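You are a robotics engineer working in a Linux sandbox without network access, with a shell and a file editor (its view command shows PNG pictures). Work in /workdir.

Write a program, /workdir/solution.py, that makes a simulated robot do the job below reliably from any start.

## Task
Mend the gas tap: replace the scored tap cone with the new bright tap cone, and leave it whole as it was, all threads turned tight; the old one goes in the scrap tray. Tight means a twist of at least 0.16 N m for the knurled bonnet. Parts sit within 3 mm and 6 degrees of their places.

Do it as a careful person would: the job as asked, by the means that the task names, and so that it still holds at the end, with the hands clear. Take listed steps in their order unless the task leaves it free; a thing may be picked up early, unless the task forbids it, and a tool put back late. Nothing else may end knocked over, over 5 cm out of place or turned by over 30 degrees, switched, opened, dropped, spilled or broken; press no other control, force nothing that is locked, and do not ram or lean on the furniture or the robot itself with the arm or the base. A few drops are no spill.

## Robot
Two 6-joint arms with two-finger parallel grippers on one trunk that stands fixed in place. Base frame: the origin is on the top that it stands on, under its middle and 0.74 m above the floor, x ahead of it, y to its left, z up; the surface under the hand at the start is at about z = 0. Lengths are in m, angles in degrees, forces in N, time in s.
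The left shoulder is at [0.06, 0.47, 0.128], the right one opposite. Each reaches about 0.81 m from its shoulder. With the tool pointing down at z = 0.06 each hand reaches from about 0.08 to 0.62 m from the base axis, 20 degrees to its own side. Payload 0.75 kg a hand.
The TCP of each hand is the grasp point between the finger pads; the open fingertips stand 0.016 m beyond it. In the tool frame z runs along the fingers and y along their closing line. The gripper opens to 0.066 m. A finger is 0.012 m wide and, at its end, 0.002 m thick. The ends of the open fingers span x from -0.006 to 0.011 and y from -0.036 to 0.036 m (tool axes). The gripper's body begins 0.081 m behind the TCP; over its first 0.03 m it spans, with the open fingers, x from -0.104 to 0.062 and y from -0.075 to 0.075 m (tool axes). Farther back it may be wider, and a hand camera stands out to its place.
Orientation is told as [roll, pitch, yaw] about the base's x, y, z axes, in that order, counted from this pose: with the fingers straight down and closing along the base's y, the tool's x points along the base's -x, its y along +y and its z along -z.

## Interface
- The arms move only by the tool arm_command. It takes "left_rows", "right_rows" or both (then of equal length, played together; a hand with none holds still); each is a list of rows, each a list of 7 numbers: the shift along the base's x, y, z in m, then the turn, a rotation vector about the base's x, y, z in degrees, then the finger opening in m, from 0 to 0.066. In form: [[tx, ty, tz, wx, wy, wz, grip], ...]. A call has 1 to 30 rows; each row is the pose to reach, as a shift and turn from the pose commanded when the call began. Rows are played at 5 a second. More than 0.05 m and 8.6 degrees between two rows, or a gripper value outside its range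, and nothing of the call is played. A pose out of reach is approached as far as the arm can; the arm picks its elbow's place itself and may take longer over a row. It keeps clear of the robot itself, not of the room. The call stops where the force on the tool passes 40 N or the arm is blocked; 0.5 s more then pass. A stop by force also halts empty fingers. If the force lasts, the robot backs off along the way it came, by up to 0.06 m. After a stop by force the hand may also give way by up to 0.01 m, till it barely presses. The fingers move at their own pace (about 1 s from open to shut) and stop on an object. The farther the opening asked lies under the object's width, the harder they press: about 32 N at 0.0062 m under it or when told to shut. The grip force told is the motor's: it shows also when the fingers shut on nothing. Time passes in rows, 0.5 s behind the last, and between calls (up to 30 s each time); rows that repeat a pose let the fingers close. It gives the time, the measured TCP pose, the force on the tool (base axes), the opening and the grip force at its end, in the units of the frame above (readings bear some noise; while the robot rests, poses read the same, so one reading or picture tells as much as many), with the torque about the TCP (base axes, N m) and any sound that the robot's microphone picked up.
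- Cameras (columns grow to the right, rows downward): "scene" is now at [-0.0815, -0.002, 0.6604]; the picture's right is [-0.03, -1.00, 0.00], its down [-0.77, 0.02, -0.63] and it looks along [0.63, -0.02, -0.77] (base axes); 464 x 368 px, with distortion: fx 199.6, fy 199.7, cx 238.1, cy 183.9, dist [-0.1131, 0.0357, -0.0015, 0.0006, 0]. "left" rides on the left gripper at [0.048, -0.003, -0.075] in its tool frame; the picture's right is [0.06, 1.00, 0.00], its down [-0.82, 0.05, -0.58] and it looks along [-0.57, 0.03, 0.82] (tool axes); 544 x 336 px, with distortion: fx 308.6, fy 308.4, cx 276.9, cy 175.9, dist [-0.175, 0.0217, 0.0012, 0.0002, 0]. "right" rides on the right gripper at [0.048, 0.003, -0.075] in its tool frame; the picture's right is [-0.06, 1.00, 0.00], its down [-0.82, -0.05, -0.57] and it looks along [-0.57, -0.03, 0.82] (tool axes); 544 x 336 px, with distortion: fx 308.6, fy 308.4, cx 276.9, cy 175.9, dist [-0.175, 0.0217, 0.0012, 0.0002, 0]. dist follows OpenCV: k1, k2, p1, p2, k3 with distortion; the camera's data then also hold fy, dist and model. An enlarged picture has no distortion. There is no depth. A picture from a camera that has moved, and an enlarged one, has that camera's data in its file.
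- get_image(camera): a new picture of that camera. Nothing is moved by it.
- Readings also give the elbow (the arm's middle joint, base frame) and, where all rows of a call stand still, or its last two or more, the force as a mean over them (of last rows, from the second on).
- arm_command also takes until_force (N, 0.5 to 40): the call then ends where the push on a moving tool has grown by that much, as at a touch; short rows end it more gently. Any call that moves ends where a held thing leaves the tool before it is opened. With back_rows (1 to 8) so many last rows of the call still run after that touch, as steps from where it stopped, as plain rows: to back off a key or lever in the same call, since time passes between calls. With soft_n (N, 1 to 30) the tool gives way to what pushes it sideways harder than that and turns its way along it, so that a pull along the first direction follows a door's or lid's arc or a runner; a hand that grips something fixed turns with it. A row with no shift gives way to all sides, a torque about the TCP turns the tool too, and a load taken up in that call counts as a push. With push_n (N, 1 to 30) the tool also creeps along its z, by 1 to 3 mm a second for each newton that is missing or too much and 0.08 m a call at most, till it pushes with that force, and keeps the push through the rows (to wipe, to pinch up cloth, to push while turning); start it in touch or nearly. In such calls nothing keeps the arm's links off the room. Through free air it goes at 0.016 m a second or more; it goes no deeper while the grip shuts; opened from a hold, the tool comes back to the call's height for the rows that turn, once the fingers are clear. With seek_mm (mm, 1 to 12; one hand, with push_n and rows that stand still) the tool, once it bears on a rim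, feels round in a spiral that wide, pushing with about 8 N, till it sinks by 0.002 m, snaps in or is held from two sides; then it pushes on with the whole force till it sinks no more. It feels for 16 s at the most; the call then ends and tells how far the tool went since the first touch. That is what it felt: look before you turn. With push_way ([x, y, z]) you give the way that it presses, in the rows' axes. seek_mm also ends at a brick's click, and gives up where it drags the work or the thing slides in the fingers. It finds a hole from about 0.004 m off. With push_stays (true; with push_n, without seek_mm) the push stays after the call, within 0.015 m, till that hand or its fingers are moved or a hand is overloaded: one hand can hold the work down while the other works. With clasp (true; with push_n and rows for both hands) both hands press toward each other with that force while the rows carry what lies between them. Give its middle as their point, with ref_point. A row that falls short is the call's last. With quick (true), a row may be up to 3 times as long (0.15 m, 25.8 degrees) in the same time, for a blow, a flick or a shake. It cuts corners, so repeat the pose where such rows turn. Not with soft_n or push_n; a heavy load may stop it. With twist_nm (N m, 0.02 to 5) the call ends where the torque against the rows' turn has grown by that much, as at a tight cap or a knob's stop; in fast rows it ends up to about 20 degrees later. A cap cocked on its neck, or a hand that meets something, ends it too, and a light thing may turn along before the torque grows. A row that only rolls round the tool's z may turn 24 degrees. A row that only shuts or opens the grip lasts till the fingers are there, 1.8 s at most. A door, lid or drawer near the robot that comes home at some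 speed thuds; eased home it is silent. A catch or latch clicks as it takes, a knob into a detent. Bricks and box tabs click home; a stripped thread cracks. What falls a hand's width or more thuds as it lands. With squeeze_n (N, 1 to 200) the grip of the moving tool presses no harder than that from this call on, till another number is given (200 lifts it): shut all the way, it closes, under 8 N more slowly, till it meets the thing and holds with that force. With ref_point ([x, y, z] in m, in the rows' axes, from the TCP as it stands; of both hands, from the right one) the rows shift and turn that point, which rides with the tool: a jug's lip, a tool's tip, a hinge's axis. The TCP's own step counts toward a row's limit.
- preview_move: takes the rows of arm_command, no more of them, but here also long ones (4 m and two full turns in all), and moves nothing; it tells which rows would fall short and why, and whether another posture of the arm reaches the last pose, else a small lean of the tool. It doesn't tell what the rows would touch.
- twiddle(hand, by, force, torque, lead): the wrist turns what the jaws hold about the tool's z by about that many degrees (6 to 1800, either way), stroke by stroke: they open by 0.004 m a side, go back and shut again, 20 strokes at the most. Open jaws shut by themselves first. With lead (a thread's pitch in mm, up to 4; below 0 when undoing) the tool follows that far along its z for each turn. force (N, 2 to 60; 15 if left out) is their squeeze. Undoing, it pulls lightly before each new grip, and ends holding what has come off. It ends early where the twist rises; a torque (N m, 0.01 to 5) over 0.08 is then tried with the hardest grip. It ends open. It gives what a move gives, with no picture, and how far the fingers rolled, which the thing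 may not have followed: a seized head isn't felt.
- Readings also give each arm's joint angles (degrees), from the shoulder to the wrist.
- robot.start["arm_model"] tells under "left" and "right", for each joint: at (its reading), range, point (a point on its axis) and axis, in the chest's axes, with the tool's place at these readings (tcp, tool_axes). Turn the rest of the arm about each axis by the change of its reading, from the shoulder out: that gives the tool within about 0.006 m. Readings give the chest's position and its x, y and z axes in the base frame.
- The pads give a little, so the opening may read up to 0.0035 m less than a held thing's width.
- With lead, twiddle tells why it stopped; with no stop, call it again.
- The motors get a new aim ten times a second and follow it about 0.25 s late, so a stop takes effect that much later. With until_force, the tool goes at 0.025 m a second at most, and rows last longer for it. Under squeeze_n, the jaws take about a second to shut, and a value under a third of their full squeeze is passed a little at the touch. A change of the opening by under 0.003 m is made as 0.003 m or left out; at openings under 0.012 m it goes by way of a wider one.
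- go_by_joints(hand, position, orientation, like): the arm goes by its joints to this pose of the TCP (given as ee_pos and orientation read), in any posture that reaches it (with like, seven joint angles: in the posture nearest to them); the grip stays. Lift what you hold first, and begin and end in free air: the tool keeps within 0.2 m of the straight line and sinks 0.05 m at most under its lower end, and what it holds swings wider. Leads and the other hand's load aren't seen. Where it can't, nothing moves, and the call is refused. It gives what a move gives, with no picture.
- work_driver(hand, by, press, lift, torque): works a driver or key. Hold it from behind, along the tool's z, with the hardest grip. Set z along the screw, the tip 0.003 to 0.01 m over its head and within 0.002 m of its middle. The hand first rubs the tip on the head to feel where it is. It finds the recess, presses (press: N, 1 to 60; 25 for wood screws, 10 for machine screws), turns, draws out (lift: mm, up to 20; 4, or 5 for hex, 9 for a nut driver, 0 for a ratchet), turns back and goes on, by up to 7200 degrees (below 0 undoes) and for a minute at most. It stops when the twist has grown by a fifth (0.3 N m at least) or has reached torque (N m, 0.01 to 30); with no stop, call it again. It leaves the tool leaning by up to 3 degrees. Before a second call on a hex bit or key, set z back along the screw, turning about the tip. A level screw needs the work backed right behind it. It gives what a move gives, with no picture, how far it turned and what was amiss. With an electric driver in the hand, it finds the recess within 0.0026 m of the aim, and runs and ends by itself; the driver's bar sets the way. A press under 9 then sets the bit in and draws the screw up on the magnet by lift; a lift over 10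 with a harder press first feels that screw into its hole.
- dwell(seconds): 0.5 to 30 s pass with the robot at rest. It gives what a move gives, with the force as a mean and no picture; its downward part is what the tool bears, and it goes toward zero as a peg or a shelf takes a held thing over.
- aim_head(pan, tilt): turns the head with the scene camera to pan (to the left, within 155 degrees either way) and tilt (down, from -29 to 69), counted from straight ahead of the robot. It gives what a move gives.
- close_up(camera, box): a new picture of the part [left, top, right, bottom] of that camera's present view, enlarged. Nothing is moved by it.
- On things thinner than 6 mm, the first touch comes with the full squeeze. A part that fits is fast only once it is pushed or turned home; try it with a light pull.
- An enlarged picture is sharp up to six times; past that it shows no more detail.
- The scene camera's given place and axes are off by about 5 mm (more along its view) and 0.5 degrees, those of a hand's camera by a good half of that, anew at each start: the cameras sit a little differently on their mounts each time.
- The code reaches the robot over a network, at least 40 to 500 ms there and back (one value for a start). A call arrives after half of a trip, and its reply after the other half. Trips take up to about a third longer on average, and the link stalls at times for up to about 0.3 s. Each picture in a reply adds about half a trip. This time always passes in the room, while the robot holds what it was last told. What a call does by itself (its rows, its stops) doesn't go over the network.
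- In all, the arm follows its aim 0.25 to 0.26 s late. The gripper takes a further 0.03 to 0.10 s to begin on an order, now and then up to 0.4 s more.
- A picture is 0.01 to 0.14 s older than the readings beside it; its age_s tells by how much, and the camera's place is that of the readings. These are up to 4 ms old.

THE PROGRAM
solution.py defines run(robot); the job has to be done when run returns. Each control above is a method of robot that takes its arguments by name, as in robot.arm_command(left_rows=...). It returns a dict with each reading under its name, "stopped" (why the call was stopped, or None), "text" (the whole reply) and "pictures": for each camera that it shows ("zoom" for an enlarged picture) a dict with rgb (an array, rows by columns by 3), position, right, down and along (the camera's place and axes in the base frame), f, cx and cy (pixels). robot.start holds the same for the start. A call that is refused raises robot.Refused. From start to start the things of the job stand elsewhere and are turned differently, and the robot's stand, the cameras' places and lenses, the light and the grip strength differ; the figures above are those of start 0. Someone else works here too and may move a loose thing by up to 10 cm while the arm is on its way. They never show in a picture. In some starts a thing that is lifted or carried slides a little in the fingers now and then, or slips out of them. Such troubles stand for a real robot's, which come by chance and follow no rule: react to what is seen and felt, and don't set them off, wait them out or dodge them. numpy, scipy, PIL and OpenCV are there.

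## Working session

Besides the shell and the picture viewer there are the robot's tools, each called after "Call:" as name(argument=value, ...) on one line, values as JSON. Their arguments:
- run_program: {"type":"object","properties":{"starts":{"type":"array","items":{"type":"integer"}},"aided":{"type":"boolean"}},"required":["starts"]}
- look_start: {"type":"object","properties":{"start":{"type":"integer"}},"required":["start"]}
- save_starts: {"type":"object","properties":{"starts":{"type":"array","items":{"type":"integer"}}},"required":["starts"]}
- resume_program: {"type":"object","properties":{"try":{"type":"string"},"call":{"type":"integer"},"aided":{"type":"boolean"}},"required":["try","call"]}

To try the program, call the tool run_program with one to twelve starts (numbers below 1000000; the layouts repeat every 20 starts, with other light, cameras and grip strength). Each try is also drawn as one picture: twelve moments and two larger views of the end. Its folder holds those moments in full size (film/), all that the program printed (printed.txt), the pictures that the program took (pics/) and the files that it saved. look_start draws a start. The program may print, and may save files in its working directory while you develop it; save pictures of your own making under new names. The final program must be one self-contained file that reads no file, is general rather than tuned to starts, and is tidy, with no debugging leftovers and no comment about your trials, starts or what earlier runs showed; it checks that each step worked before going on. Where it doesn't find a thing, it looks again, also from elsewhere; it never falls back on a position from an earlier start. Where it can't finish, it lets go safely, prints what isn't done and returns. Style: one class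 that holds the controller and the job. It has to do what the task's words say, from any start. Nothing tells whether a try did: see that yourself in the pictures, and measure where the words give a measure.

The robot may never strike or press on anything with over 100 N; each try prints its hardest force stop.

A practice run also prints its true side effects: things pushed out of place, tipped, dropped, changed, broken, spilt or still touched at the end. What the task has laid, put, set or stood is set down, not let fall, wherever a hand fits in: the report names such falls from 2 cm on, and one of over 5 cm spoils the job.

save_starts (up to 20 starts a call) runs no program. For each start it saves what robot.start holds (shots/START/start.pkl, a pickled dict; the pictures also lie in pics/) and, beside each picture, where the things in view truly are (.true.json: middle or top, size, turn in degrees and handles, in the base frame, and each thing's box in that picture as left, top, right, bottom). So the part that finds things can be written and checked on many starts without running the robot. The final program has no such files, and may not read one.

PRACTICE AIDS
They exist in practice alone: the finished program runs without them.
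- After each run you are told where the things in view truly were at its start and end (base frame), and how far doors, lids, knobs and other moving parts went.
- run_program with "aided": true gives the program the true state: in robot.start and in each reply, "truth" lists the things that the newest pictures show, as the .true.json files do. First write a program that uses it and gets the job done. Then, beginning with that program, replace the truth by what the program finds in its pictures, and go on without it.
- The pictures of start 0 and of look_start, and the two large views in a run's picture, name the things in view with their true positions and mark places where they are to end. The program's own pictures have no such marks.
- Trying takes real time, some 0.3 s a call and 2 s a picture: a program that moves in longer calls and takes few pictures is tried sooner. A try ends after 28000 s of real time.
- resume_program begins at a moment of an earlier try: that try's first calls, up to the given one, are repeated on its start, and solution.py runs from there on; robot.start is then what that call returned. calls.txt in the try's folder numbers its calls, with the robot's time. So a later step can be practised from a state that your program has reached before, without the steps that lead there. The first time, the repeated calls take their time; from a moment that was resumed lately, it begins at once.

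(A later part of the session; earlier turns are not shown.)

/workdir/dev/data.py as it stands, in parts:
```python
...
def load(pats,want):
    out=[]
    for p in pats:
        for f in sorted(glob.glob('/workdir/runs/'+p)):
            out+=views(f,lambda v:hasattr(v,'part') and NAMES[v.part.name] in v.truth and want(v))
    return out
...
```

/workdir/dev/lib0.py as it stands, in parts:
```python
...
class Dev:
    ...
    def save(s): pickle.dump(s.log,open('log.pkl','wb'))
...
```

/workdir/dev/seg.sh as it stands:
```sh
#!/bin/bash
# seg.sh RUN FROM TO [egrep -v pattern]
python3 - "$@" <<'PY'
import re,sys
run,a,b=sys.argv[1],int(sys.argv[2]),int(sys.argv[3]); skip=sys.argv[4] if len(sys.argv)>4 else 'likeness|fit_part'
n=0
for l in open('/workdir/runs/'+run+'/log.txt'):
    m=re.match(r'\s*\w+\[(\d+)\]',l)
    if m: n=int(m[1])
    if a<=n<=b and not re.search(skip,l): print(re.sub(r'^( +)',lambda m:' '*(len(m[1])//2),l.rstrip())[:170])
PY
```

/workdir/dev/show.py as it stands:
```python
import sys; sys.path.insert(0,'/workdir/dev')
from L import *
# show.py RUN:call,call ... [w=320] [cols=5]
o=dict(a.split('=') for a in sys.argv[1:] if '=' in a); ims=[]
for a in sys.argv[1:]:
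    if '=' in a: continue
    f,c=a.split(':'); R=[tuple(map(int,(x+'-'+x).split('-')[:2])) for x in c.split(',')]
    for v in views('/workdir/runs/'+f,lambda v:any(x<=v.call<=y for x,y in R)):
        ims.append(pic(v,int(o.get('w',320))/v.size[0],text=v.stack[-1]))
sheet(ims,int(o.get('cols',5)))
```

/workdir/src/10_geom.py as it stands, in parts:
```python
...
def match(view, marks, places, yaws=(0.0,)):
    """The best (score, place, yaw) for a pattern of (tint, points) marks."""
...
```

```bash
cd /workdir && python3 - <<'E'
import pickle,glob,re,collections
cnt=collections.Counter(); ex={}
for d in sorted(glob.glob('runs/03[0-4]*')):
    C=pickle.load(open(d+'/calls.pkl','rb'))
    for i,(n,k,r) in enumerate(C[1:],1):
        for key in r:
            if re.match(r'(left|right)_|clock|chest|head|pictures|stopped|text|truth',key): continue
            kk=re.sub('left|right','X',key); cnt[kk]+=1; ex.setdefault(kk,[]).append((d[5:],i,str(r[key])[:110]))
for k,v in cnt.items():
    print(k,v,ex[k][0])
for k in ex:
    if 'reach' in k:
        c=collections.Counter((a,re.sub(r'[\d.]+','',t)[:80]) for a,i,t in ex[k]); print(c)
E
ls runs/034_start5/film | head -20
```

```text
taken 927 ('030_start21', 4, '')
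X joints allow a turn about the tool's z of 19973 ('030_start21', 5, '[170.0, -170.0]')
1.28 times; it has an f, cx and cy of its own 44 ('030_start21', 7, '')
4.98 times; it has an f, cx and cy of its own 2 ('030_start21', 8, '')
3.37 times; it has an f, cx and cy of its own 5 ('030_start21', 9, '')
3.50 times; it has an f, cx and cy of its own 6 ('030_start21', 10, '')
3.36 times; it has an f, cx and cy of its own 5 ('030_start21', 11, '')
4.11 times; it has an f, cx and cy of its own 1 ('030_start21', 12, '')
4.37 times; it has an f, cx and cy of its own 1 ('030_start21', 13, '')
4.10 times; it has an f, cx and cy of its own 1 ('030_start21', 14, '')
1.57 times; it has an f, cx and cy of its own 25 ('030_start21', 28, '')
1.21 times; it has an f, cx and cy of its own 60 ('030_start21', 39, '')
heard 123 ('030_start21', 41, 'pop')
3.10 times; it has an f, cx and cy of its own 22 ('030_start21', 53, '')
2.55 times; it has an f, cx and cy of its own 37 ('030_start21', 56, '')
2.57 times; it has an f, cx and cy of its own 18 ('030_start21', 59, '')
1.63 times; it has an f, cx and cy of its own 46 ('030_start21', 64, '')
1.24 times; it has an f, cx and cy of its own 44 ('030_start21', 74, '')
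1.17 times; it has an f, cx and cy of its own 37 ('030_start21', 127, '')
3.86 times; it has an f, cx and cy of its own 2 ('030_start21', 134, '')
2.47 times; it has an f, cx and cy of its own 11 ('030_start21', 137, '')
2.48 times; it has an f, cx and cy of its own 12 ('030_start21', 140, '')
2.52 times; it has an f, cx and cy of its own 24 ('030_start21', 143, '')
1.66 times; it has an f, cx and cy of its own 40 ('030_start21', 145, '')
1.30 times; it has an f, cx and cy of its own 61 ('030_start21', 157, '')
3.80 times; it has an f, cx and cy of its own 1 ('030_start21', 171, '')
2.17 times; it has an f, cx and cy of its own 18 ('030_start21', 174, '')
2.18 times; it has an f, cx and cy of its own 17 ('030_start21', 180, '')
1.62 times; it has an f, cx and cy of its own 35 ('030_start21', 182, '')
3.58 times; it has an f, cx and cy of its own 5 ('030_start21', 208, '')
2.32 times; it has an f, cx and cy of its own 13 ('030_start21', 211, '')
2.30 times; it has an f, cx and cy of its own 20 ('030_start21', 214, '')
2.33 times; it has an f, cx and cy of its own 15 ('030_start21', 217, '')
1.77 times; it has an f, cx and cy of its own 21 ('030_start21', 219, '')
1.38 times; it has an f, cx and cy of its own 18 ('030_start21', 229, '')
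1.39 times; it has an f, cx and cy of its own 24 ('030_start21', 239, '')
3.66 times; it has an f, cx and cy of its own 10 ('030_start21', 245, '')
2.29 times; it has an f, cx and cy of its own 13 ('030_start21', 248, '')
2.27 times; it has an f, cx and cy of its own 19 ('030_start21', 251, '')
1.36 times; it has an f, cx and cy of its own 30 ('030_start22', 7, '')
4.87 times; it has an f, cx and cy of its own 1 ('030_start22', 8, '')
3.60 times; it has an f, cx and cy of its own 5 ('030_start22', 9, '')
3.72 times; it has an f, cx and cy of its own 8 ('030_start22', 10, '')
4.40 times; it has an f, cx and cy of its own 1 ('030_start22', 12, '')
4.64 times; it has an f, cx and cy of its own 1 ('030_start22', 13, '')
4.34 times; it has an f, cx and cy of its own 7 ('030_start22', 14, '')
1.61 times; it has an f, cx and cy of its own 43 ('030_start22', 28, '')
1.20 times; it has an f, cx and cy of its own 56 ('030_start22', 48, '')
3.62 times; it has an f, cx and cy of its own 5 ('030_start22', 54, '')
2.49 times; it has an f, cx and cy of its own 18 ('030_start22', 60, '')
2.51 times; it has an f, cx and cy of its own 21 ('030_start22', 63, '')
1.14 times; it has an f, cx and cy of its own 13 ('030_start22', 129, '')
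3.52 times; it has an f, cx and cy of its own 14 ('030_start22', 136, '')
2.50 times; it has an f, cx and cy of its own 16 ('030_start22', 139, '')
1.27 times; it has an f, cx and cy of its own 75 ('030_start22', 159, '')
2.90 times; it has an f, cx and cy of its own 4 ('030_start22', 173, '')
2.16 times; it has an f, cx and cy of its own 12 ('030_start22', 176, '')
2.15 times; it has an f, cx and cy of its own 20 ('030_start22', 179, '')
1.65 times; it has an f, cx and cy of its own 38 ('030_start22', 184, '')
2.31 times; it has an f, cx and cy of its own 16 ('030_start22', 212, '')
4.26 times; it has an f, cx and cy of its own 1 ('030_start22', 246, '')
2.28 times; it has an f, cx and cy of its own 17 ('030_start22', 252, '')
1.34 times; it has an f, cx and cy of its own 41 ('030_start24', 7, '')
5.17 times; it has an f, cx and cy of its own 1 ('030_start24', 8, '')
3.51 times; it has an f, cx and cy of its own 4 ('030_start24', 9, '')
3.68 times; it has an f, cx and cy of its own 5 ('030_start24', 10, '')
4.32 times; it has an f, cx and cy of its own 2 ('030_start24', 12, '')
4.54 times; it has an f, cx and cy of its own 2 ('030_start24', 13, '')
4.25 times; it has an f, cx and cy of its own 3 ('030_start24', 14, '')
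1.56 times; it has an f, cx and cy of its own 28 ('030_start24', 28, '')
1.18 times; it has an f, cx and cy of its own 44 ('030_start24', 38, '')
1.19 times; it has an f, cx and cy of its own 54 ('030_start24', 46, '')
4.13 times; it has an f, cx and cy of its own 6 ('030_start24', 52, '')
1.22 times; it has an f, cx and cy of its own 77 ('030_start24', 72, '')
3.91 times; it has an f, cx and cy of its own 2 ('030_start24', 133, '')
1.70 times; it has an f, cx and cy of its own 37 ('030_start24', 144, '')
1.26 times; it has an f, cx and cy of its own 43 ('030_start24', 161, '')
2.14 times; it has an f, cx and cy of its own 10 ('030_start24', 170, '')
2.13 times; it has an f, cx and cy of its own 9 ('030_start24', 176, '')
1.25 times; it has an f, cx and cy of its own 59 ('030_start24', 188, '')
1.73 times; it has an f, cx and cy of its own 17 ('030_start24', 214, '')
1.35 times; it has an f, cx and cy of its own 36 ('030_start24', 223, '')
2.25 times; it has an f, cx and cy of its own 17 ('030_start24', 241, '')
2.26 times; it has an f, cx and cy of its own 15 ('030_start24', 244, '')
3.83 times; it has an f, cx and cy of its own 15 ('030_start26', 10, '')
3.64 times; it has an f, cx and cy of its own 9 ('030_start26', 11, '')
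4.49 times; it has an f, cx and cy of its own 3 ('030_start26', 12, '')
4.73 times; it has an f, cx and cy of its own 7 ('030_start26', 13, '')
4.47 times; it has an f, cx and cy of its own 2 ('030_start26', 14, '')
2.54 times; it has an f, cx and cy of its own 18 ('030_start26', 57, '')
1.23 times; it has an f, cx and cy of its own 73 ('030_start26', 127, '')
3.75 times; it has an f, cx and cy of its own 3 ('030_start26', 134, '')
2.92 times; it has an f, cx and cy of its own 5 ('030_start26', 168, '')
3.29 times; it has an f, cx and cy of its own 3 ('030_start26', 204, '')
4.20 times; it has an f, cx and cy of its own 7 ('030_start26', 241, '')
4.71 times; it has an f, cx and cy of its own 1 ('030_start27', 8, '')
3.40 times; it has an f, cx and cy of its own 13 ('030_start27', 10, '')
3.25 times; it has an f, cx and cy of its own 4 ('030_start27', 11, '')
4.00 times; it has an f, cx and cy of its own 1 ('030_start27', 12, '')
4.02 times; it has an f, cx and cy of its own 2 ('030_start27', 14, '')
1.55 times; it has an f, cx and cy of its own 11 ('030_start27', 28, '')
1.15 times; it has an f, cx and cy of its own 22 ('030_start27', 38, '')
3.42 times; it has an f, cx and cy of its own 7 ('030_start27', 53, '')
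2.44 times; it has an f, cx and cy of its own 5 ('030_start27', 59, '')
1.54 times; it has an f, cx and cy of its own 13 ('030_start27', 64, '')
1.13 times; it has an f, cx and cy of its own 2 ('030_start27', 127, '')
3.32 times; it has an f, cx and cy of its own 4 ('030_start27', 134, '')
2.45 times; it has an f, cx and cy of its own 6 ('030_start27', 140, '')
2.23 times; it has an f, cx and cy of its own 13 ('030_start27', 171, '')
2.24 times; it has an f, cx and cy of its own 15 ('030_start27', 174, '')
1.58 times; it has an f, cx and cy of its own 34 ('030_start27', 179, '')
2.78 times; it has an f, cx and cy of its own 5 ('030_start27', 206, '')
1.76 times; it has an f, cx and cy of its own 16 ('030_start27', 217, '')
1.33 times; it has an f, cx and cy of its own 40 ('030_start27', 226, '')
3.44 times; it has an f, cx and cy of its own 3 ('030_start27', 242, '')
2.20 times; it has an f, cx and cy of its own 8 ('030_start27', 248, '')
4.89 times; it has an f, cx and cy of its own 2 ('030_start28', 8, '')
3.47 times; it has an f, cx and cy of its own 3 ('030_start28', 10, '')
3.33 times; it has an f, cx and cy of its own 3 ('030_start28', 11, '')
4.07 times; it has an f, cx and cy of its own 1 ('030_start28', 12, '')
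4.33 times; it has an f, cx and cy of its own 6 ('030_start28', 13, '')
4.06 times; it has an f, cx and cy of its own 1 ('030_start28', 14, '')
3.54 times; it has an f, cx and cy of its own 13 ('030_start28', 51, '')
1.68 times; it has an f, cx and cy of its own 29 ('030_start28', 62, '')
3.17 times; it has an f, cx and cy of its own 6 ('030_start28', 166, '')
3.82 times; it has an f, cx and cy of its own 3 ('030_start28', 204, '')
1.40 times; it has an f, cx and cy of its own 20 ('030_start28', 234, '')
3.45 times; it has an f, cx and cy of its own 2 ('030_start28', 240, '')
1.59 times; it has an f, cx and cy of its own 44 ('030_start31', 7, '')
5.94 times; it has an f, cx and cy of its own 1 ('030_start31', 8, '')
4.19 times; it has an f, cx and cy of its own 1 ('030_start31', 9, '')
4.39 times; it has an f, cx and cy of its own 4 ('030_start31', 10, '')
4.17 times; it has an f, cx and cy of its own 1 ('030_start31', 11, '')
5.10 times; it has an f, cx and cy of its own 1 ('030_start31', 12, '')
5.41 times; it has an f, cx and cy of its own 1 ('030_start31', 13, '')
5.09 times; it has an f, cx and cy of its own 1 ('030_start31', 14, '')
3.79 times; it has an f, cx and cy of its own 7 ('030_start31', 53, '')
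2.66 times; it has an f, cx and cy of its own 8 ('030_start31', 56, '')
2.58 times; it has an f, cx and cy of its own 13 ('030_start31', 59, '')
2.61 times; it has an f, cx and cy of its own 10 ('030_start31', 62, '')
3.48 times; it has an f, cx and cy of its own 11 ('030_start31', 133, '')
1.72 times; it has an f, cx and cy of its own 24 ('030_start31', 144, '')
4.21 times; it has an f, cx and cy of its own 1 ('030_start31', 167, '')
1.75 times; it has an f, cx and cy of its own 14 ('030_start31', 178, '')
4.58 times; it has an f, cx and cy of its own 6 ('030_start31', 204, '')
2.35 times; it has an f, cx and cy of its own 5 ('030_start31', 207, '')
2.34 times; it has an f, cx and cy of its own 10 ('030_start31', 210, '')
1.82 times; it has an f, cx and cy of its own 12 ('030_start31', 215, '')
1.43 times; it has an f, cx and cy of its own 19 ('030_start31', 225, '')
1.42 times; it has an f, cx and cy of its own 16 ('030_start31', 236, '')
5.22 times; it has an f, cx and cy of its own 1 ('030_start35', 8, '')
3.69 times; it has an f, cx and cy of its own 9 ('030_start35', 9, '')
3.84 times; it has an f, cx and cy of its own 2 ('030_start35', 10, '')
3.67 times; it has an f, cx and cy of its own 8 ('030_start35', 11, '')
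2.56 times; it has an f, cx and cy of its own 17 ('030_start35', 54, '')
2.53 times; it has an f, cx and cy of its own 18 ('030_start35', 139, '')
4.52 times; it has an f, cx and cy of its own 1 ('030_start35', 167, '')
1.29 times; it has an f, cx and cy of its own 33 ('030_start35', 188, '')
1.79 times; it has an f, cx and cy of its own 14 ('030_start35', 214, '')
1.45 times; it has an f, cx and cy of its own 10 ('030_start35', 222, '')
1.60 times; it has an f, cx and cy of its own 37 ('031_start0', 7, '')
6.04 times; it has an f, cx and cy of its own 2 ('031_start0', 8, '')
4.62 times; it has an f, cx and cy of its own 4 ('031_start0', 23, '')
2.00 times; it has an f, cx and cy of its own 3 ('031_start0', 287, '')
2.03 times; it has an f, cx and cy of its own 6 ('031_start0', 343, '')
1.88 times; it has an f, cx and cy of its own 7 ('031_start0', 349, '')
1.92 times; it has an f, cx and cy of its own 3 ('031_start0', 390, '')
1.64 times; it has an f, cx and cy of its own 44 ('031_start0', 461, '')
3.97 times; it has an f, cx and cy of its own 1 ('031_start0', 631, '')
1.83 times; it has an f, cx and cy of its own 14 ('031_start0', 677, '')
1.16 times; it has an f, cx and cy of its own 33 ('031_start0', 690, '')
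5.54 times; it has an f, cx and cy of its own 1 ('031_start12', 8, '')
4.12 times; it has an f, cx and cy of its own 5 ('031_start12', 23, '')
1.69 times; it has an f, cx and cy of its own 26 ('031_start12', 266, '')
1.44 times; it has an f, cx and cy of its own 23 ('031_start12', 276, '')
1.99 times; it has an f, cx and cy of its own 3 ('031_start12', 317, '')
2.19 times; it has an f, cx and cy of its own 13 ('031_start12', 360, '')
1.80 times; it has an f, cx and cy of its own 12 ('031_start12', 362, '')
2.40 times; it has an f, cx and cy of its own 5 ('031_start12', 398, '')
1.67 times; it has an f, cx and cy of its own 38 ('031_start12', 431, '')
2.60 times; it has an f, cx and cy of its own 12 ('031_start12', 471, '')
2.67 times; it has an f, cx and cy of its own 5 ('031_start12', 594, '')
1.46 times; it has an f, cx and cy of its own 17 ('031_start13', 7, '')
5.65 times; it has an f, cx and cy of its own 4 ('031_start13', 8, '')
1.32 times; it has an f, cx and cy of its own 27 ('031_start13', 148, '')
1.74 times; it has an f, cx and cy of its own 22 ('031_start13', 222, '')
1.31 times; it has an f, cx and cy of its own 20 ('031_start13', 232, '')
1.48 times; it has an f, cx and cy of its own 7 ('031_start13', 280, '')
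1.85 times; it has an f, cx and cy of its own 8 ('031_start13', 297, '')
1.49 times; it has an f, cx and cy of its own 9 ('031_start13', 306, '')
1.52 times; it has an f, cx and cy of its own 5 ('031_start13', 318, '')
1.91 times; it has an f, cx and cy of its own 6 ('031_start13', 343, '')
3.76 times; it has an f, cx and cy of its own 1 ('031_start13', 348, '')
1.86 times; it has an f, cx and cy of its own 9 ('031_start13', 385, '')
1.47 times; it has an f, cx and cy of its own 4 ('031_start13', 398, '')
2.43 times; it has an f, cx and cy of its own 5 ('031_start13', 421, '')
1.71 times; it has an f, cx and cy of its own 25 ('031_start13', 423, '')
1.37 times; it has an f, cx and cy of its own 21 ('031_start13', 440, '')
2.59 times; it has an f, cx and cy of its own 12 ('031_start13', 500, '')
2.73 times; it has an f, cx and cy of its own 4 ('031_start13', 628, '')
4.90 times; it has an f, cx and cy of its own 1 ('031_start9', 8, '')
3.81 times; it has an f, cx and cy of its own 2 ('031_start9', 23, '')
1.84 times; it has an f, cx and cy of its own 6 ('031_start9', 330, '')
3.59 times; it has an f, cx and cy of its own 9 ('031_start9', 338, '')
1.81 times; it has an f, cx and cy of its own 9 ('031_start9', 340, '')
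1.41 times; it has an f, cx and cy of its own 10 ('031_start9', 359, '')
1.78 times; it has an f, cx and cy of its own 14 ('031_start9', 415, '')
2.38 times; it has an f, cx and cy of its own 3 ('031_start9', 418, '')
2.65 times; it has an f, cx and cy of its own 4 ('031_start9', 621, '')
2.91 times; it has an f, cx and cy of its own 4 ('032_start1', 24, '')
3.03 times; it has an f, cx and cy of its own 3 ('032_start1', 25, '')
3.55 times; it has an f, cx and cy of its own 3 ('032_start1', 27, '')
3.73 times; it has an f, cx and cy of its own 1 ('032_start1', 28, '')
3.57 times; it has an f, cx and cy of its own 5 ('032_start1', 29, '')
3.61 times; it has an f, cx and cy of its own 6 ('032_start1', 326, '')
3.65 times; it has an f, cx and cy of its own 7 ('032_start1', 328, '')
2.02 times; it has an f, cx and cy of its own 7 ('032_start1', 377, '')
2.36 times; it has an f, cx and cy of its own 10 ('032_start1', 414, '')
2.22 times; it has an f, cx and cy of its own 7 ('032_start1', 453, '')
2.62 times; it has an f, cx and cy of its own 9 ('032_start1', 610, '')
4.95 times; it has an f, cx and cy of its own 2 ('032_start10', 8, '')
3.85 times; it has an f, cx and cy of its own 13 ('032_start10', 23, '')
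2.06 times; it has an f, cx and cy of its own 3 ('032_start10', 323, '')
1.53 times; it has an f, cx and cy of its own 8 ('032_start10', 510, '')
4.48 times; it has an f, cx and cy of its own 8 ('032_start11', 8, '')
2.95 times; it has an f, cx and cy of its own 3 ('032_start11', 24, '')
3.08 times; it has an f, cx and cy of its own 2 ('032_start11', 25, '')
2.94 times; it has an f, cx and cy of its own 9 ('032_start11', 26, '')
2.05 times; it has an f, cx and cy of its own 6 ('032_start11', 322, '')
1.50 times; it has an f, cx and cy of its own 12 ('032_start11', 339, '')
1.51 times; it has an f, cx and cy of its own 5 ('032_start11', 347, '')
1.89 times; it has an f, cx and cy of its own 8 ('032_start11', 366, '')
1.87 times; it has an f, cx and cy of its own 7 ('032_start11', 397, '')
2.42 times; it has an f, cx and cy of its own 6 ('032_start11', 400, '')
2.63 times; it has an f, cx and cy of its own 8 ('032_start11', 474, '')
2.70 times; it has an f, cx and cy of its own 2 ('032_start11', 601, '')
3.78 times; it has an f, cx and cy of its own 1 ('032_start14', 331, '')
1.90 times; it has an f, cx and cy of its own 2 ('032_start14', 452, '')
2.89 times; it has an f, cx and cy of its own 6 ('032_start14', 458, '')
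2.87 times; it has an f, cx and cy of its own 17 ('032_start14', 462, '')
2.98 times; it has an f, cx and cy of its own 2 ('032_start14', 463, '')
2.86 times; it has an f, cx and cy of its own 3 ('032_start14', 464, '')
3.49 times; it has an f, cx and cy of its own 1 ('032_start14', 465, '')
3.70 times; it has an f, cx and cy of its own 2 ('032_start14', 466, '')
2.72 times; it has an f, cx and cy of its own 3 ('032_start14', 470, '')
2.71 times; it has an f, cx and cy of its own 4 ('032_start14', 471, '')
2.79 times; it has an f, cx and cy of its own 4 ('032_start14', 472, '')
4.69 times; it has an f, cx and cy of its own 1 ('032_start15', 8, '')
3.12 times; it has an f, cx and cy of its own 31 ('032_start15', 24, '')
3.11 times; it has an f, cx and cy of its own 1 ('032_start15', 26, '')
4.03 times; it has an f, cx and cy of its own 2 ('032_start15', 28, '')
2.21 times; it has an f, cx and cy of its own 9 ('032_start15', 340, '')
3.74 times; it has an f, cx and cy of its own 1 ('032_start15', 342, '')
1.96 times; it has an f, cx and cy of its own 6 ('032_start15', 344, '')
2.12 times; it has an f, cx and cy of its own 14 ('032_start2', 316, '')
2.64 times; it has an f, cx and cy of its own 9 ('032_start2', 597, '')
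5.82 times; it has an f, cx and cy of its own 2 ('032_start3', 8, '')
4.36 times; it has an f, cx and cy of its own 1 ('032_start3', 23, '')
2.99 times; it has an f, cx and cy of its own 10 ('032_start3', 28, '')
2.04 times; it has an f, cx and cy of its own 4 ('032_start3', 29, '')
4.51 times; it has an f, cx and cy of its own 1 ('032_start3', 602, '')
6.14 times; it has an f, cx and cy of its own 2 ('032_start4', 8, '')
2.68 times; it has an f, cx and cy of its own 6 ('032_start4', 606, '')
5.15 times; it has an f, cx and cy of its own 4 ('032_start5', 8, '')
3.53 times; it has an f, cx and cy of its own 3 ('032_start5', 24, '')
3.71 times; it has an f, cx and cy of its own 2 ('032_start5', 25, '')
4.35 times; it has an f, cx and cy of its own 1 ('032_start5', 27, '')
4.38 times; it has an f, cx and cy of its own 1 ('032_start5', 29, '')
1.94 times; it has an f, cx and cy of its own 4 ('032_start5', 427, '')
2.07 times; it has an f, cx and cy of its own 13 ('032_start5', 429, '')
2.46 times; it has an f, cx and cy of its own 4 ('032_start6', 26, '')
3.56 times; it has an f, cx and cy of its own 3 ('032_start6', 343, '')
3.04 times; it has an f, cx and cy of its own 1 ('032_start6', 627, '')
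5.85 times; it has an f, cx and cy of its own 3 ('032_start7', 8, '')
4.53 times; it has an f, cx and cy of its own 4 ('032_start7', 23, '')
4.04 times; it has an f, cx and cy of its own 12 ('032_start7', 25, '')
4.72 times; it has an f, cx and cy of its own 12 ('032_start7', 27, '')
4.93 times; it has an f, cx and cy of its own 12 ('032_start7', 28, '')
4.70 times; it has an f, cx and cy of its own 12 ('032_start7', 29, '')
3.18 times; it has an f, cx and cy of its own 3 ('032_start7', 603, '')
3.14 times; it has an f, cx and cy of its own 3 ('032_start7', 604, '')
3.00 times; it has an f, cx and cy of its own 15 ('032_start7', 616, '')
3.31 times; it has an f, cx and cy of its own 7 ('032_start7', 619, '')
3.19 times; it has an f, cx and cy of its own 1 ('032_start7', 625, '')
3.20 times; it has an f, cx and cy of its own 6 ('032_start7', 651, '')
3.27 times; it has an f, cx and cy of its own 5 ('032_start7', 653, '')
2.69 times; it has an f, cx and cy of its own 1 ('032_start7', 685, '')
3.35 times; it has an f, cx and cy of its own 5 ('032_start7', 686, '')
2.97 times; it has an f, cx and cy of its own 6 ('032_start7', 711, '')
3.28 times; it has an f, cx and cy of its own 9 ('032_start7', 714, '')
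3.15 times; it has an f, cx and cy of its own 3 ('032_start7', 765, '')
3.39 times; it has an f, cx and cy of its own 2 ('032_start7', 780, '')
2.75 times; it has an f, cx and cy of its own 4 ('032_start7', 811, '')
3.21 times; it has an f, cx and cy of its own 4 ('032_start7', 825, '')
2.93 times; it has an f, cx and cy of its own 3 ('032_start7', 840, '')
3.38 times; it has an f, cx and cy of its own 1 ('032_start7', 887, '')
3.24 times; it has an f, cx and cy of its own 9 ('032_start7', 912, '')
2.76 times; it has an f, cx and cy of its own 2 ('032_start7', 925, '')
2.81 times; it has an f, cx and cy of its own 2 ('032_start7', 939, '')
6.13 times; it has an f, cx and cy of its own 2 ('032_start8', 8, '')
3.95 times; it has an f, cx and cy of its own 1 ('032_start8', 24, '')
3.93 times; it has an f, cx and cy of its own 1 ('032_start8', 26, '')
4.77 times; it has an f, cx and cy of its own 5 ('032_start8', 27, '')
5.04 times; it has an f, cx and cy of its own 1 ('032_start8', 28, '')
4.80 times; it has an f, cx and cy of its own 1 ('032_start8', 29, '')
2.85 times; it has an f, cx and cy of its own 20 ('033_start16', 23, '')
2.84 times; it has an f, cx and cy of its own 4 ('033_start16', 25, '')
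3.88 times; it has an f, cx and cy of its own 4 ('033_start16', 27, '')
1.97 times; it has an f, cx and cy of its own 5 ('033_start16', 391, '')
2.41 times; it has an f, cx and cy of its own 3 ('033_start16', 409, '')
2.37 times; it has an f, cx and cy of its own 6 ('033_start16', 411, '')
2.11 times; it has an f, cx and cy of its own 13 ('033_start16', 422, '')
2.39 times; it has an f, cx and cy of its own 6 ('033_start16', 441, '')
5.93 times; it has an f, cx and cy of its own 1 ('033_start17', 8, '')
4.82 times; it has an f, cx and cy of its own 2 ('033_start17', 27, '')
4.50 times; it has an f, cx and cy of its own 2 ('033_start17', 28, '')
2.10 times; it has an f, cx and cy of its own 9 ('033_start17', 228, '')
2.82 times; it has an f, cx and cy of its own 2 ('033_start17', 230, '')
1.95 times; it has an f, cx and cy of its own 2 ('033_start17', 257, '')
2.01 times; it has an f, cx and cy of its own 2 ('033_start17', 258, '')
3.23 times; it has an f, cx and cy of its own 1 ('033_start17', 290, '')
3.07 times; it has an f, cx and cy of its own 1 ('033_start17', 323, '')
5.89 times; it has an f, cx and cy of its own 1 ('033_start18', 8, '')
3.30 times; it has an f, cx and cy of its own 4 ('033_start18', 25, '')
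4.22 times; it has an f, cx and cy of its own 3 ('033_start18', 26, '')
2.74 times; it has an f, cx and cy of its own 6 ('033_start18', 64, '')
2.08 times; it has an f, cx and cy of its own 8 ('033_start18', 378, '')
3.26 times; it has an f, cx and cy of its own 21 ('033_start19', 24, '')
3.98 times; it has an f, cx and cy of its own 5 ('033_start19', 26, '')
4.28 times; it has an f, cx and cy of its own 17 ('033_start19', 27, '')
4.01 times; it has an f, cx and cy of its own 17 ('033_start19', 28, '')
3.99 times; it has an f, cx and cy of its own 12 ('033_start5', 26, '')
3.34 times; it has an f, cx and cy of its own 2 ('033_start5', 1008, '')
3.05 times; it has an f, cx and cy of its own 1 ('033_start5', 1024, '')
4.63 times; it has an f, cx and cy of its own 5 ('033_start7', 27, '')
3.63 times; it has an f, cx and cy of its own 9 ('034_start0', 24, '')
3.46 times; it has an f, cx and cy of its own 10 ('034_start0', 25, '')
4.43 times; it has an f, cx and cy of its own 6 ('034_start0', 26, '')
4.78 times; it has an f, cx and cy of its own 5 ('034_start0', 27, '')
4.46 times; it has an f, cx and cy of its own 10 ('034_start0', 28, '')
2.77 times; it has an f, cx and cy of its own 11 ('034_start1', 75, '')
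X hand out of reach, approached as far as the arm can 33 ('034_start1', 76, "row 14 (row 14: the arm would meet the robot's body; short by 0.02 m and 0.0 degrees)")
3.92 times; it has an f, cx and cy of its own 10 ('034_start10', 27, '')
2.80 times; it has an f, cx and cy of its own 2 ('034_start10', 487, '')
3.16 times; it has an f, cx and cy of its own 1 ('034_start13', 23, '')
4.05 times; it has an f, cx and cy of its own 1 ('034_start13', 28, '')
3.43 times; it has an f, cx and cy of its own 4 ('034_start2', 25, '')
4.41 times; it has an f, cx and cy of its own 3 ('034_start2', 28, '')
3.02 times; it has an f, cx and cy of its own 1 ('034_start2', 100, '')
4.45 times; it has an f, cx and cy of its own 4 ('034_start3', 27, '')
the X tool went since the first touch 1 ('034_start3', 512, '[-0.0017, -0.0045, -0.0038]')
2.09 times; it has an f, cx and cy of its own 5 ('034_start5', 181, '')
2.88 times; it has an f, cx and cy of its own 2 ('034_start5', 440, '')
4.96 times; it has an f, cx and cy of its own 1 ('034_start9', 8, '')
3.06 times; it has an f, cx and cy of its own 1 ('034_start9', 702, '')
Counter({('034_start5', 'row  (row : joint  at its end ( is at the shoulder); short by  m and  degrees)'): 20, ('034_start5', "row  (row : the arm would meet the robot's body; short by  m and  degrees)"): 11, ('034_start1', "row  (row : the arm would meet the robot's body; short by  m and  degrees)"): 1, ('034_start6', "row  (row : the arm would meet the robot's body; short by  m and  degrees)"): 1})
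00_0s.png
01_36s.png
02_93s.png
03_130s.png
04_183s.png
05_254s.png
06_395s.png
07_542s.png
08_668s.png
09_782s.png
10_968s.png
11_1091s.png
```

```bash
cd /workdir && python3 - <<'E'
from PIL import Image
a=Image.open('runs/034_start5/film/05_254s.png'); b=Image.open('runs/034_start1/film.png'); print(a.size,b.size)
import glob
c=Image.open(sorted(glob.glob('runs/034_start1/film/*'))[-2])
W=Image.new('RGB',(a.size[0]*2,a.size[1])); W.paste(a,(0,0)); W.paste(c,(a.size[0],0)); W.thumbnail((1300,700)); W.save('/tmp/m.png')
E
```

```text
(640, 400) (1280, 1000)
```

View /tmp/m.png

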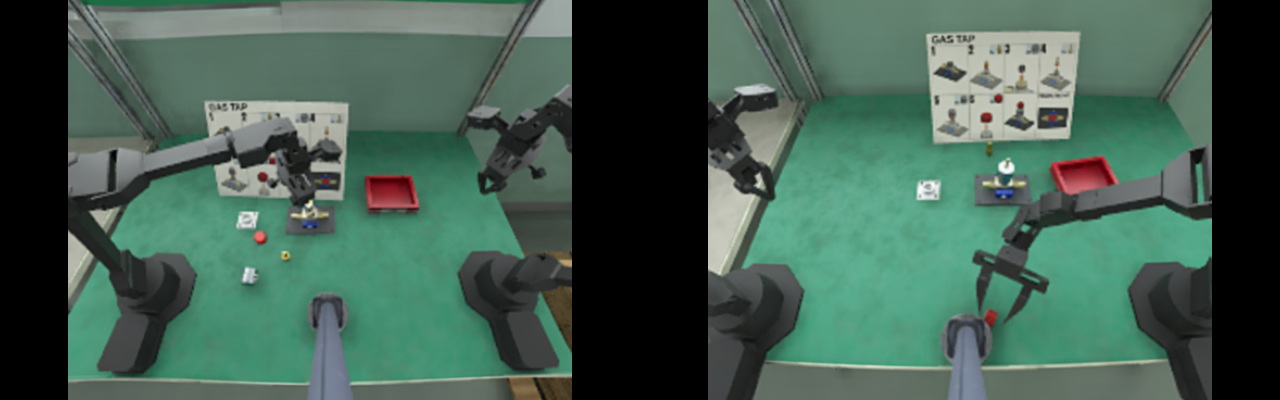

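```bash
cd /workdir && dev/seg.sh 034_start6 546 790 'likeness|\.align|fit_part|spot_part|identify|settle|slide|roll|press\[|is_clear|let_go' | cut -c1-165 | head -64
```

```text
 find[546] new cone -> None | truth-est (0.0,-2.0,-0.2) tilt 84/84 yaw 114.0/36
  go_and_look[553] (393.8,117.8,10.4) -> l
  sight[554] l new cone (393.8,117.8,10.4) 0.3 -> True | truth-est (0.0,-2.0,-0.2) tilt 84/84 yaw 114.0/36
 plan[555] new cone tap -> hold left c1.0 yaw-144 lean0>-0 open39 table s-84
 take[555] new cone hold left c1.0 yaw-144 lean0>-0 open39 table s-84 -> True
  approach[555] new cone hold left c1.0 yaw-144 lean0>-0 open39 table s-84 -> True
   sight[556] l new cone (394.5,120.3,10.2) 0.3 -> True | truth-est (1.1,-2.7,1.2) tilt 84/84 yaw 114.0/35
   measure[558] l new cone -> True | truth-est (2.6,-2.0,2.2) tilt 84/84 yaw 114.0/36
   measure[568] l new cone -> True | truth-est (3.1,-1.6,2.0) tilt 84/84 yaw 114.0/36
  shut_on[573] l new cone -> True | tcp (402.5,129.2,16.7) tilt 0.2 F [-3, 2, 0] Mz 0.01 gap 9.5
  check_hold[579] l -> True | truth-est (2.3,-2.2,2.7) tilt 84/84 yaw 114.0/34
 put[580] l table -1.47 -> None
  carry[580] l goal c1.0 (200.0,260.0,0.0) yaw-146 lean0 table -> True | tcp (210.7,268.1,84.7) tilt 0.8 F [0, 1, 3] Mz 0.02 gap 9.5
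   check_hold[581] l -> True | truth-est (2.0,-1.3,0.8) tilt 84/84 yaw 111.0/24
  lower[583] l goal c1.0 (200.0,260.0,0.0) yaw-146 lean0 -> True | tcp (211.8,267.1,19.3) tilt 0.1 F [0, -1, 2] Mz 0.02 gap 9.5
  measure[606] l new cone -> True | truth-est (3.0,0.0,0.7) tilt 84/84 yaw 112.0/32
 plan[607] new cone tap -> hold left c2.7 yaw-146 lean40>-44 open39 table s0
 take[607] new cone hold left c2.7 yaw-146 lean40>-44 open39 table s0 -> True
  approach[607] new cone hold left c2.7 yaw-146 lean40>-44 open39 table s0 -> True
   sight[609] l new cone (200.6,259.3,9.3) 0.3 -> True | truth-est (2.3,-3.0,1.0) tilt 84/84 yaw 112.0/34
   measure[611] l new cone -> True | truth-est (3.9,-1.6,1.3) tilt 84/84 yaw 112.0/34
   measure[621] l new cone -> True | truth-est (4.8,-1.5,1.2) tilt 84/84 yaw 112.0/34
  shut_on[625] l new cone -> True | tcp (215.9,271.0,19.3) tilt 0.5 F [-2, 1, -1] Mz 0.02 gap 9.5
  check_hold[629] l -> True | truth-est (3.4,-2.9,2.2) tilt 84/83 yaw 113.0/35
 put[630] l table 0 -> None
  carry[630] l goal c2.3 (200.0,260.0,0.0) yaw-56 lean-43 table -> True | tcp (202.3,254.6,103.3) tilt 0.8 F [0, -1, 2] Mz 0.00 gap 9.8
   check_hold[631] l -> True | truth-est (2.1,-2.4,0.1) tilt 1/1 yaw 152.0/124
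  lower[633] l goal c2.3 (200.0,260.0,0.0) yaw-56 lean-43 -> False | tcp (205.7,253.4,56.2) tilt 0.0 F [0, 1, 3] Mz 0.02 gap 0.0
    !! call 642 t 753.8 stopped in row 1 (left hand): the held thing left the tool; the commanded pose is now the measured one
  lose[644] l -> False
   go_and_look[646] (174.6,159.6,11.4) -> l
   sight[647] l knob (174.6,159.6,11.4) 0.4 -> True | truth-est (0.6,0.6,-0.4) tilt 0/0 yaw -127.0/-0
   go_and_look[648] (82.0,198.1,20.1) -> l
   sight[649] l bonnet (82.0,198.1,20.1) 0.4 -> True | truth-est (2.3,2.3,-1.4) tilt 0/0 yaw 79.0/-0
   go_and_look[650] (350.3,321.7,22.9) -> l
   sight[651] l spindle (350.3,321.7,22.9) 0.4 -> True | truth-est (0.8,-3.1,0.4) tilt 0/0 yaw -55.0/0
   go_and_look[652] (357.0,191.1,6.0) -> l
   sight[653] l spring (357.0,191.1,6.0) 0.4 -> True | truth-est (0.1,-1.6,1.0) tilt 0/0 yaw -80.0/-0
 find[654] new cone -> None | truth-est (0.6,0.1,-0.6) tilt 84/84 yaw -165.0/-61
  go_and_look[661] (219.2,235.4,10.5) -> l
  sight[662] l new cone (219.2,235.4,10.5) 0.3 -> True | truth-est (0.6,0.1,-0.6) tilt 84/84 yaw -165.0/-61
 plan[663] new cone tap -> hold left c1.4 yaw-61 lean-20>64 open39 table s0
 take[663] new cone hold left c1.4 yaw-61 lean-20>64 open39 table s0 -> True
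  approach[663] new cone hold left c1.4 yaw-61 lean-20>64 open39 table s0 -> True
   sight[664] l new cone (218.9,236.2,10.6) 0.3 -> True | truth-est (0.7,0.1,-0.4) tilt 84/84 yaw -165.0/-60
   measure[666] l new cone -> True | truth-est (2.0,-0.7,0.4) tilt 84/84 yaw -165.0/-61
   measure[675] l new cone -> True | truth-est (2.5,-0.7,0.7) tilt 84/84 yaw -165.0/-61
  shut_on[676] l new cone -> True | tcp (228.3,218.4,18.7) tilt 0.1 F [1, 0, 0] Mz 0.00 gap 9.8
  check_hold[681] l -> True | truth-est (1.4,-1.4,1.8) tilt 83/83 yaw -167.0/-61
 put[682] l table 0 -> None
  carry[682] l goal c3.5 (200.0,260.0,0.0) yaw-86 lean63 table -> True | tcp (197.1,267.0,107.7) tilt 0.2 F [1, 1, 3] Mz -0.13 gap 9.8
   check_hold[683] l -> True | truth-est (2.9,-3.0,1.0) tilt 1/0 yaw 114.0/-86
  lower[685] l goal c3.5 (200.0,260.0,0.0) yaw-86 lean63 -> True | tcp (199.5,267.6,49.9) tilt 0.0 F [0, 0, 2] Mz -0.01 gap 9.8
  measure[705] l new cone -> True | truth-est (4.0,-1.6,0.6) tilt 0/0 yaw 114.0/-86
 plan[706] new cone tap -> hold left c0.0 yaw-56 lean0>0 open39 tap s0
 take[706] new cone hold left c0.0 yaw-56 lean0>0 open39 tap s0 -> True
  approach[706] new cone hold left c0.0 yaw-56 lean0>0 open39 tap s0 -> True
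   sight[708] l new cone (200.5,258.9,23.4) 0.3 -> True | truth-est (1.1,0.2,0.2) tilt 0/0 yaw 114.0/-0
   read_passage[709] l new cone -> None | truth-est (2.9,2.0,-1.6) tilt 0/0 yaw 114.0/-0
    .passage_of None
    .passage_of None
    .passage_of None
    .passage_of None
    .passage_of None
```

```bash
cd /workdir && python3 dev/show.py 034_start6:709-720 w=260 cols=5; dev/seg.sh 034_start6 709 709 'likeness|\.align' | cut -c1-120
```

```text
   read_passage[709] l new cone -> None | truth-est (2.9,2.0,-1.6) tilt 0/0 yaw 114.0/-0
    .fit_part fit 0.51/56 (204.3,256.7,23.5) s0 y-177
    .passage_of None
    .fit_part fit 0.78/85 (201.6,255.8,23.8) s0 y112
    .passage_of None
    .fit_part fit 0.20/22 (200.1,254.9,23.9) s0 y138
    .passage_of None
    .fit_part fit 0.81/88 (201.5,254.9,25.1) s0 y98
    .passage_of None
    .fit_part fit 0.25/27 (201.6,255.3,25.6) s0 y-180
    .passage_of None
```

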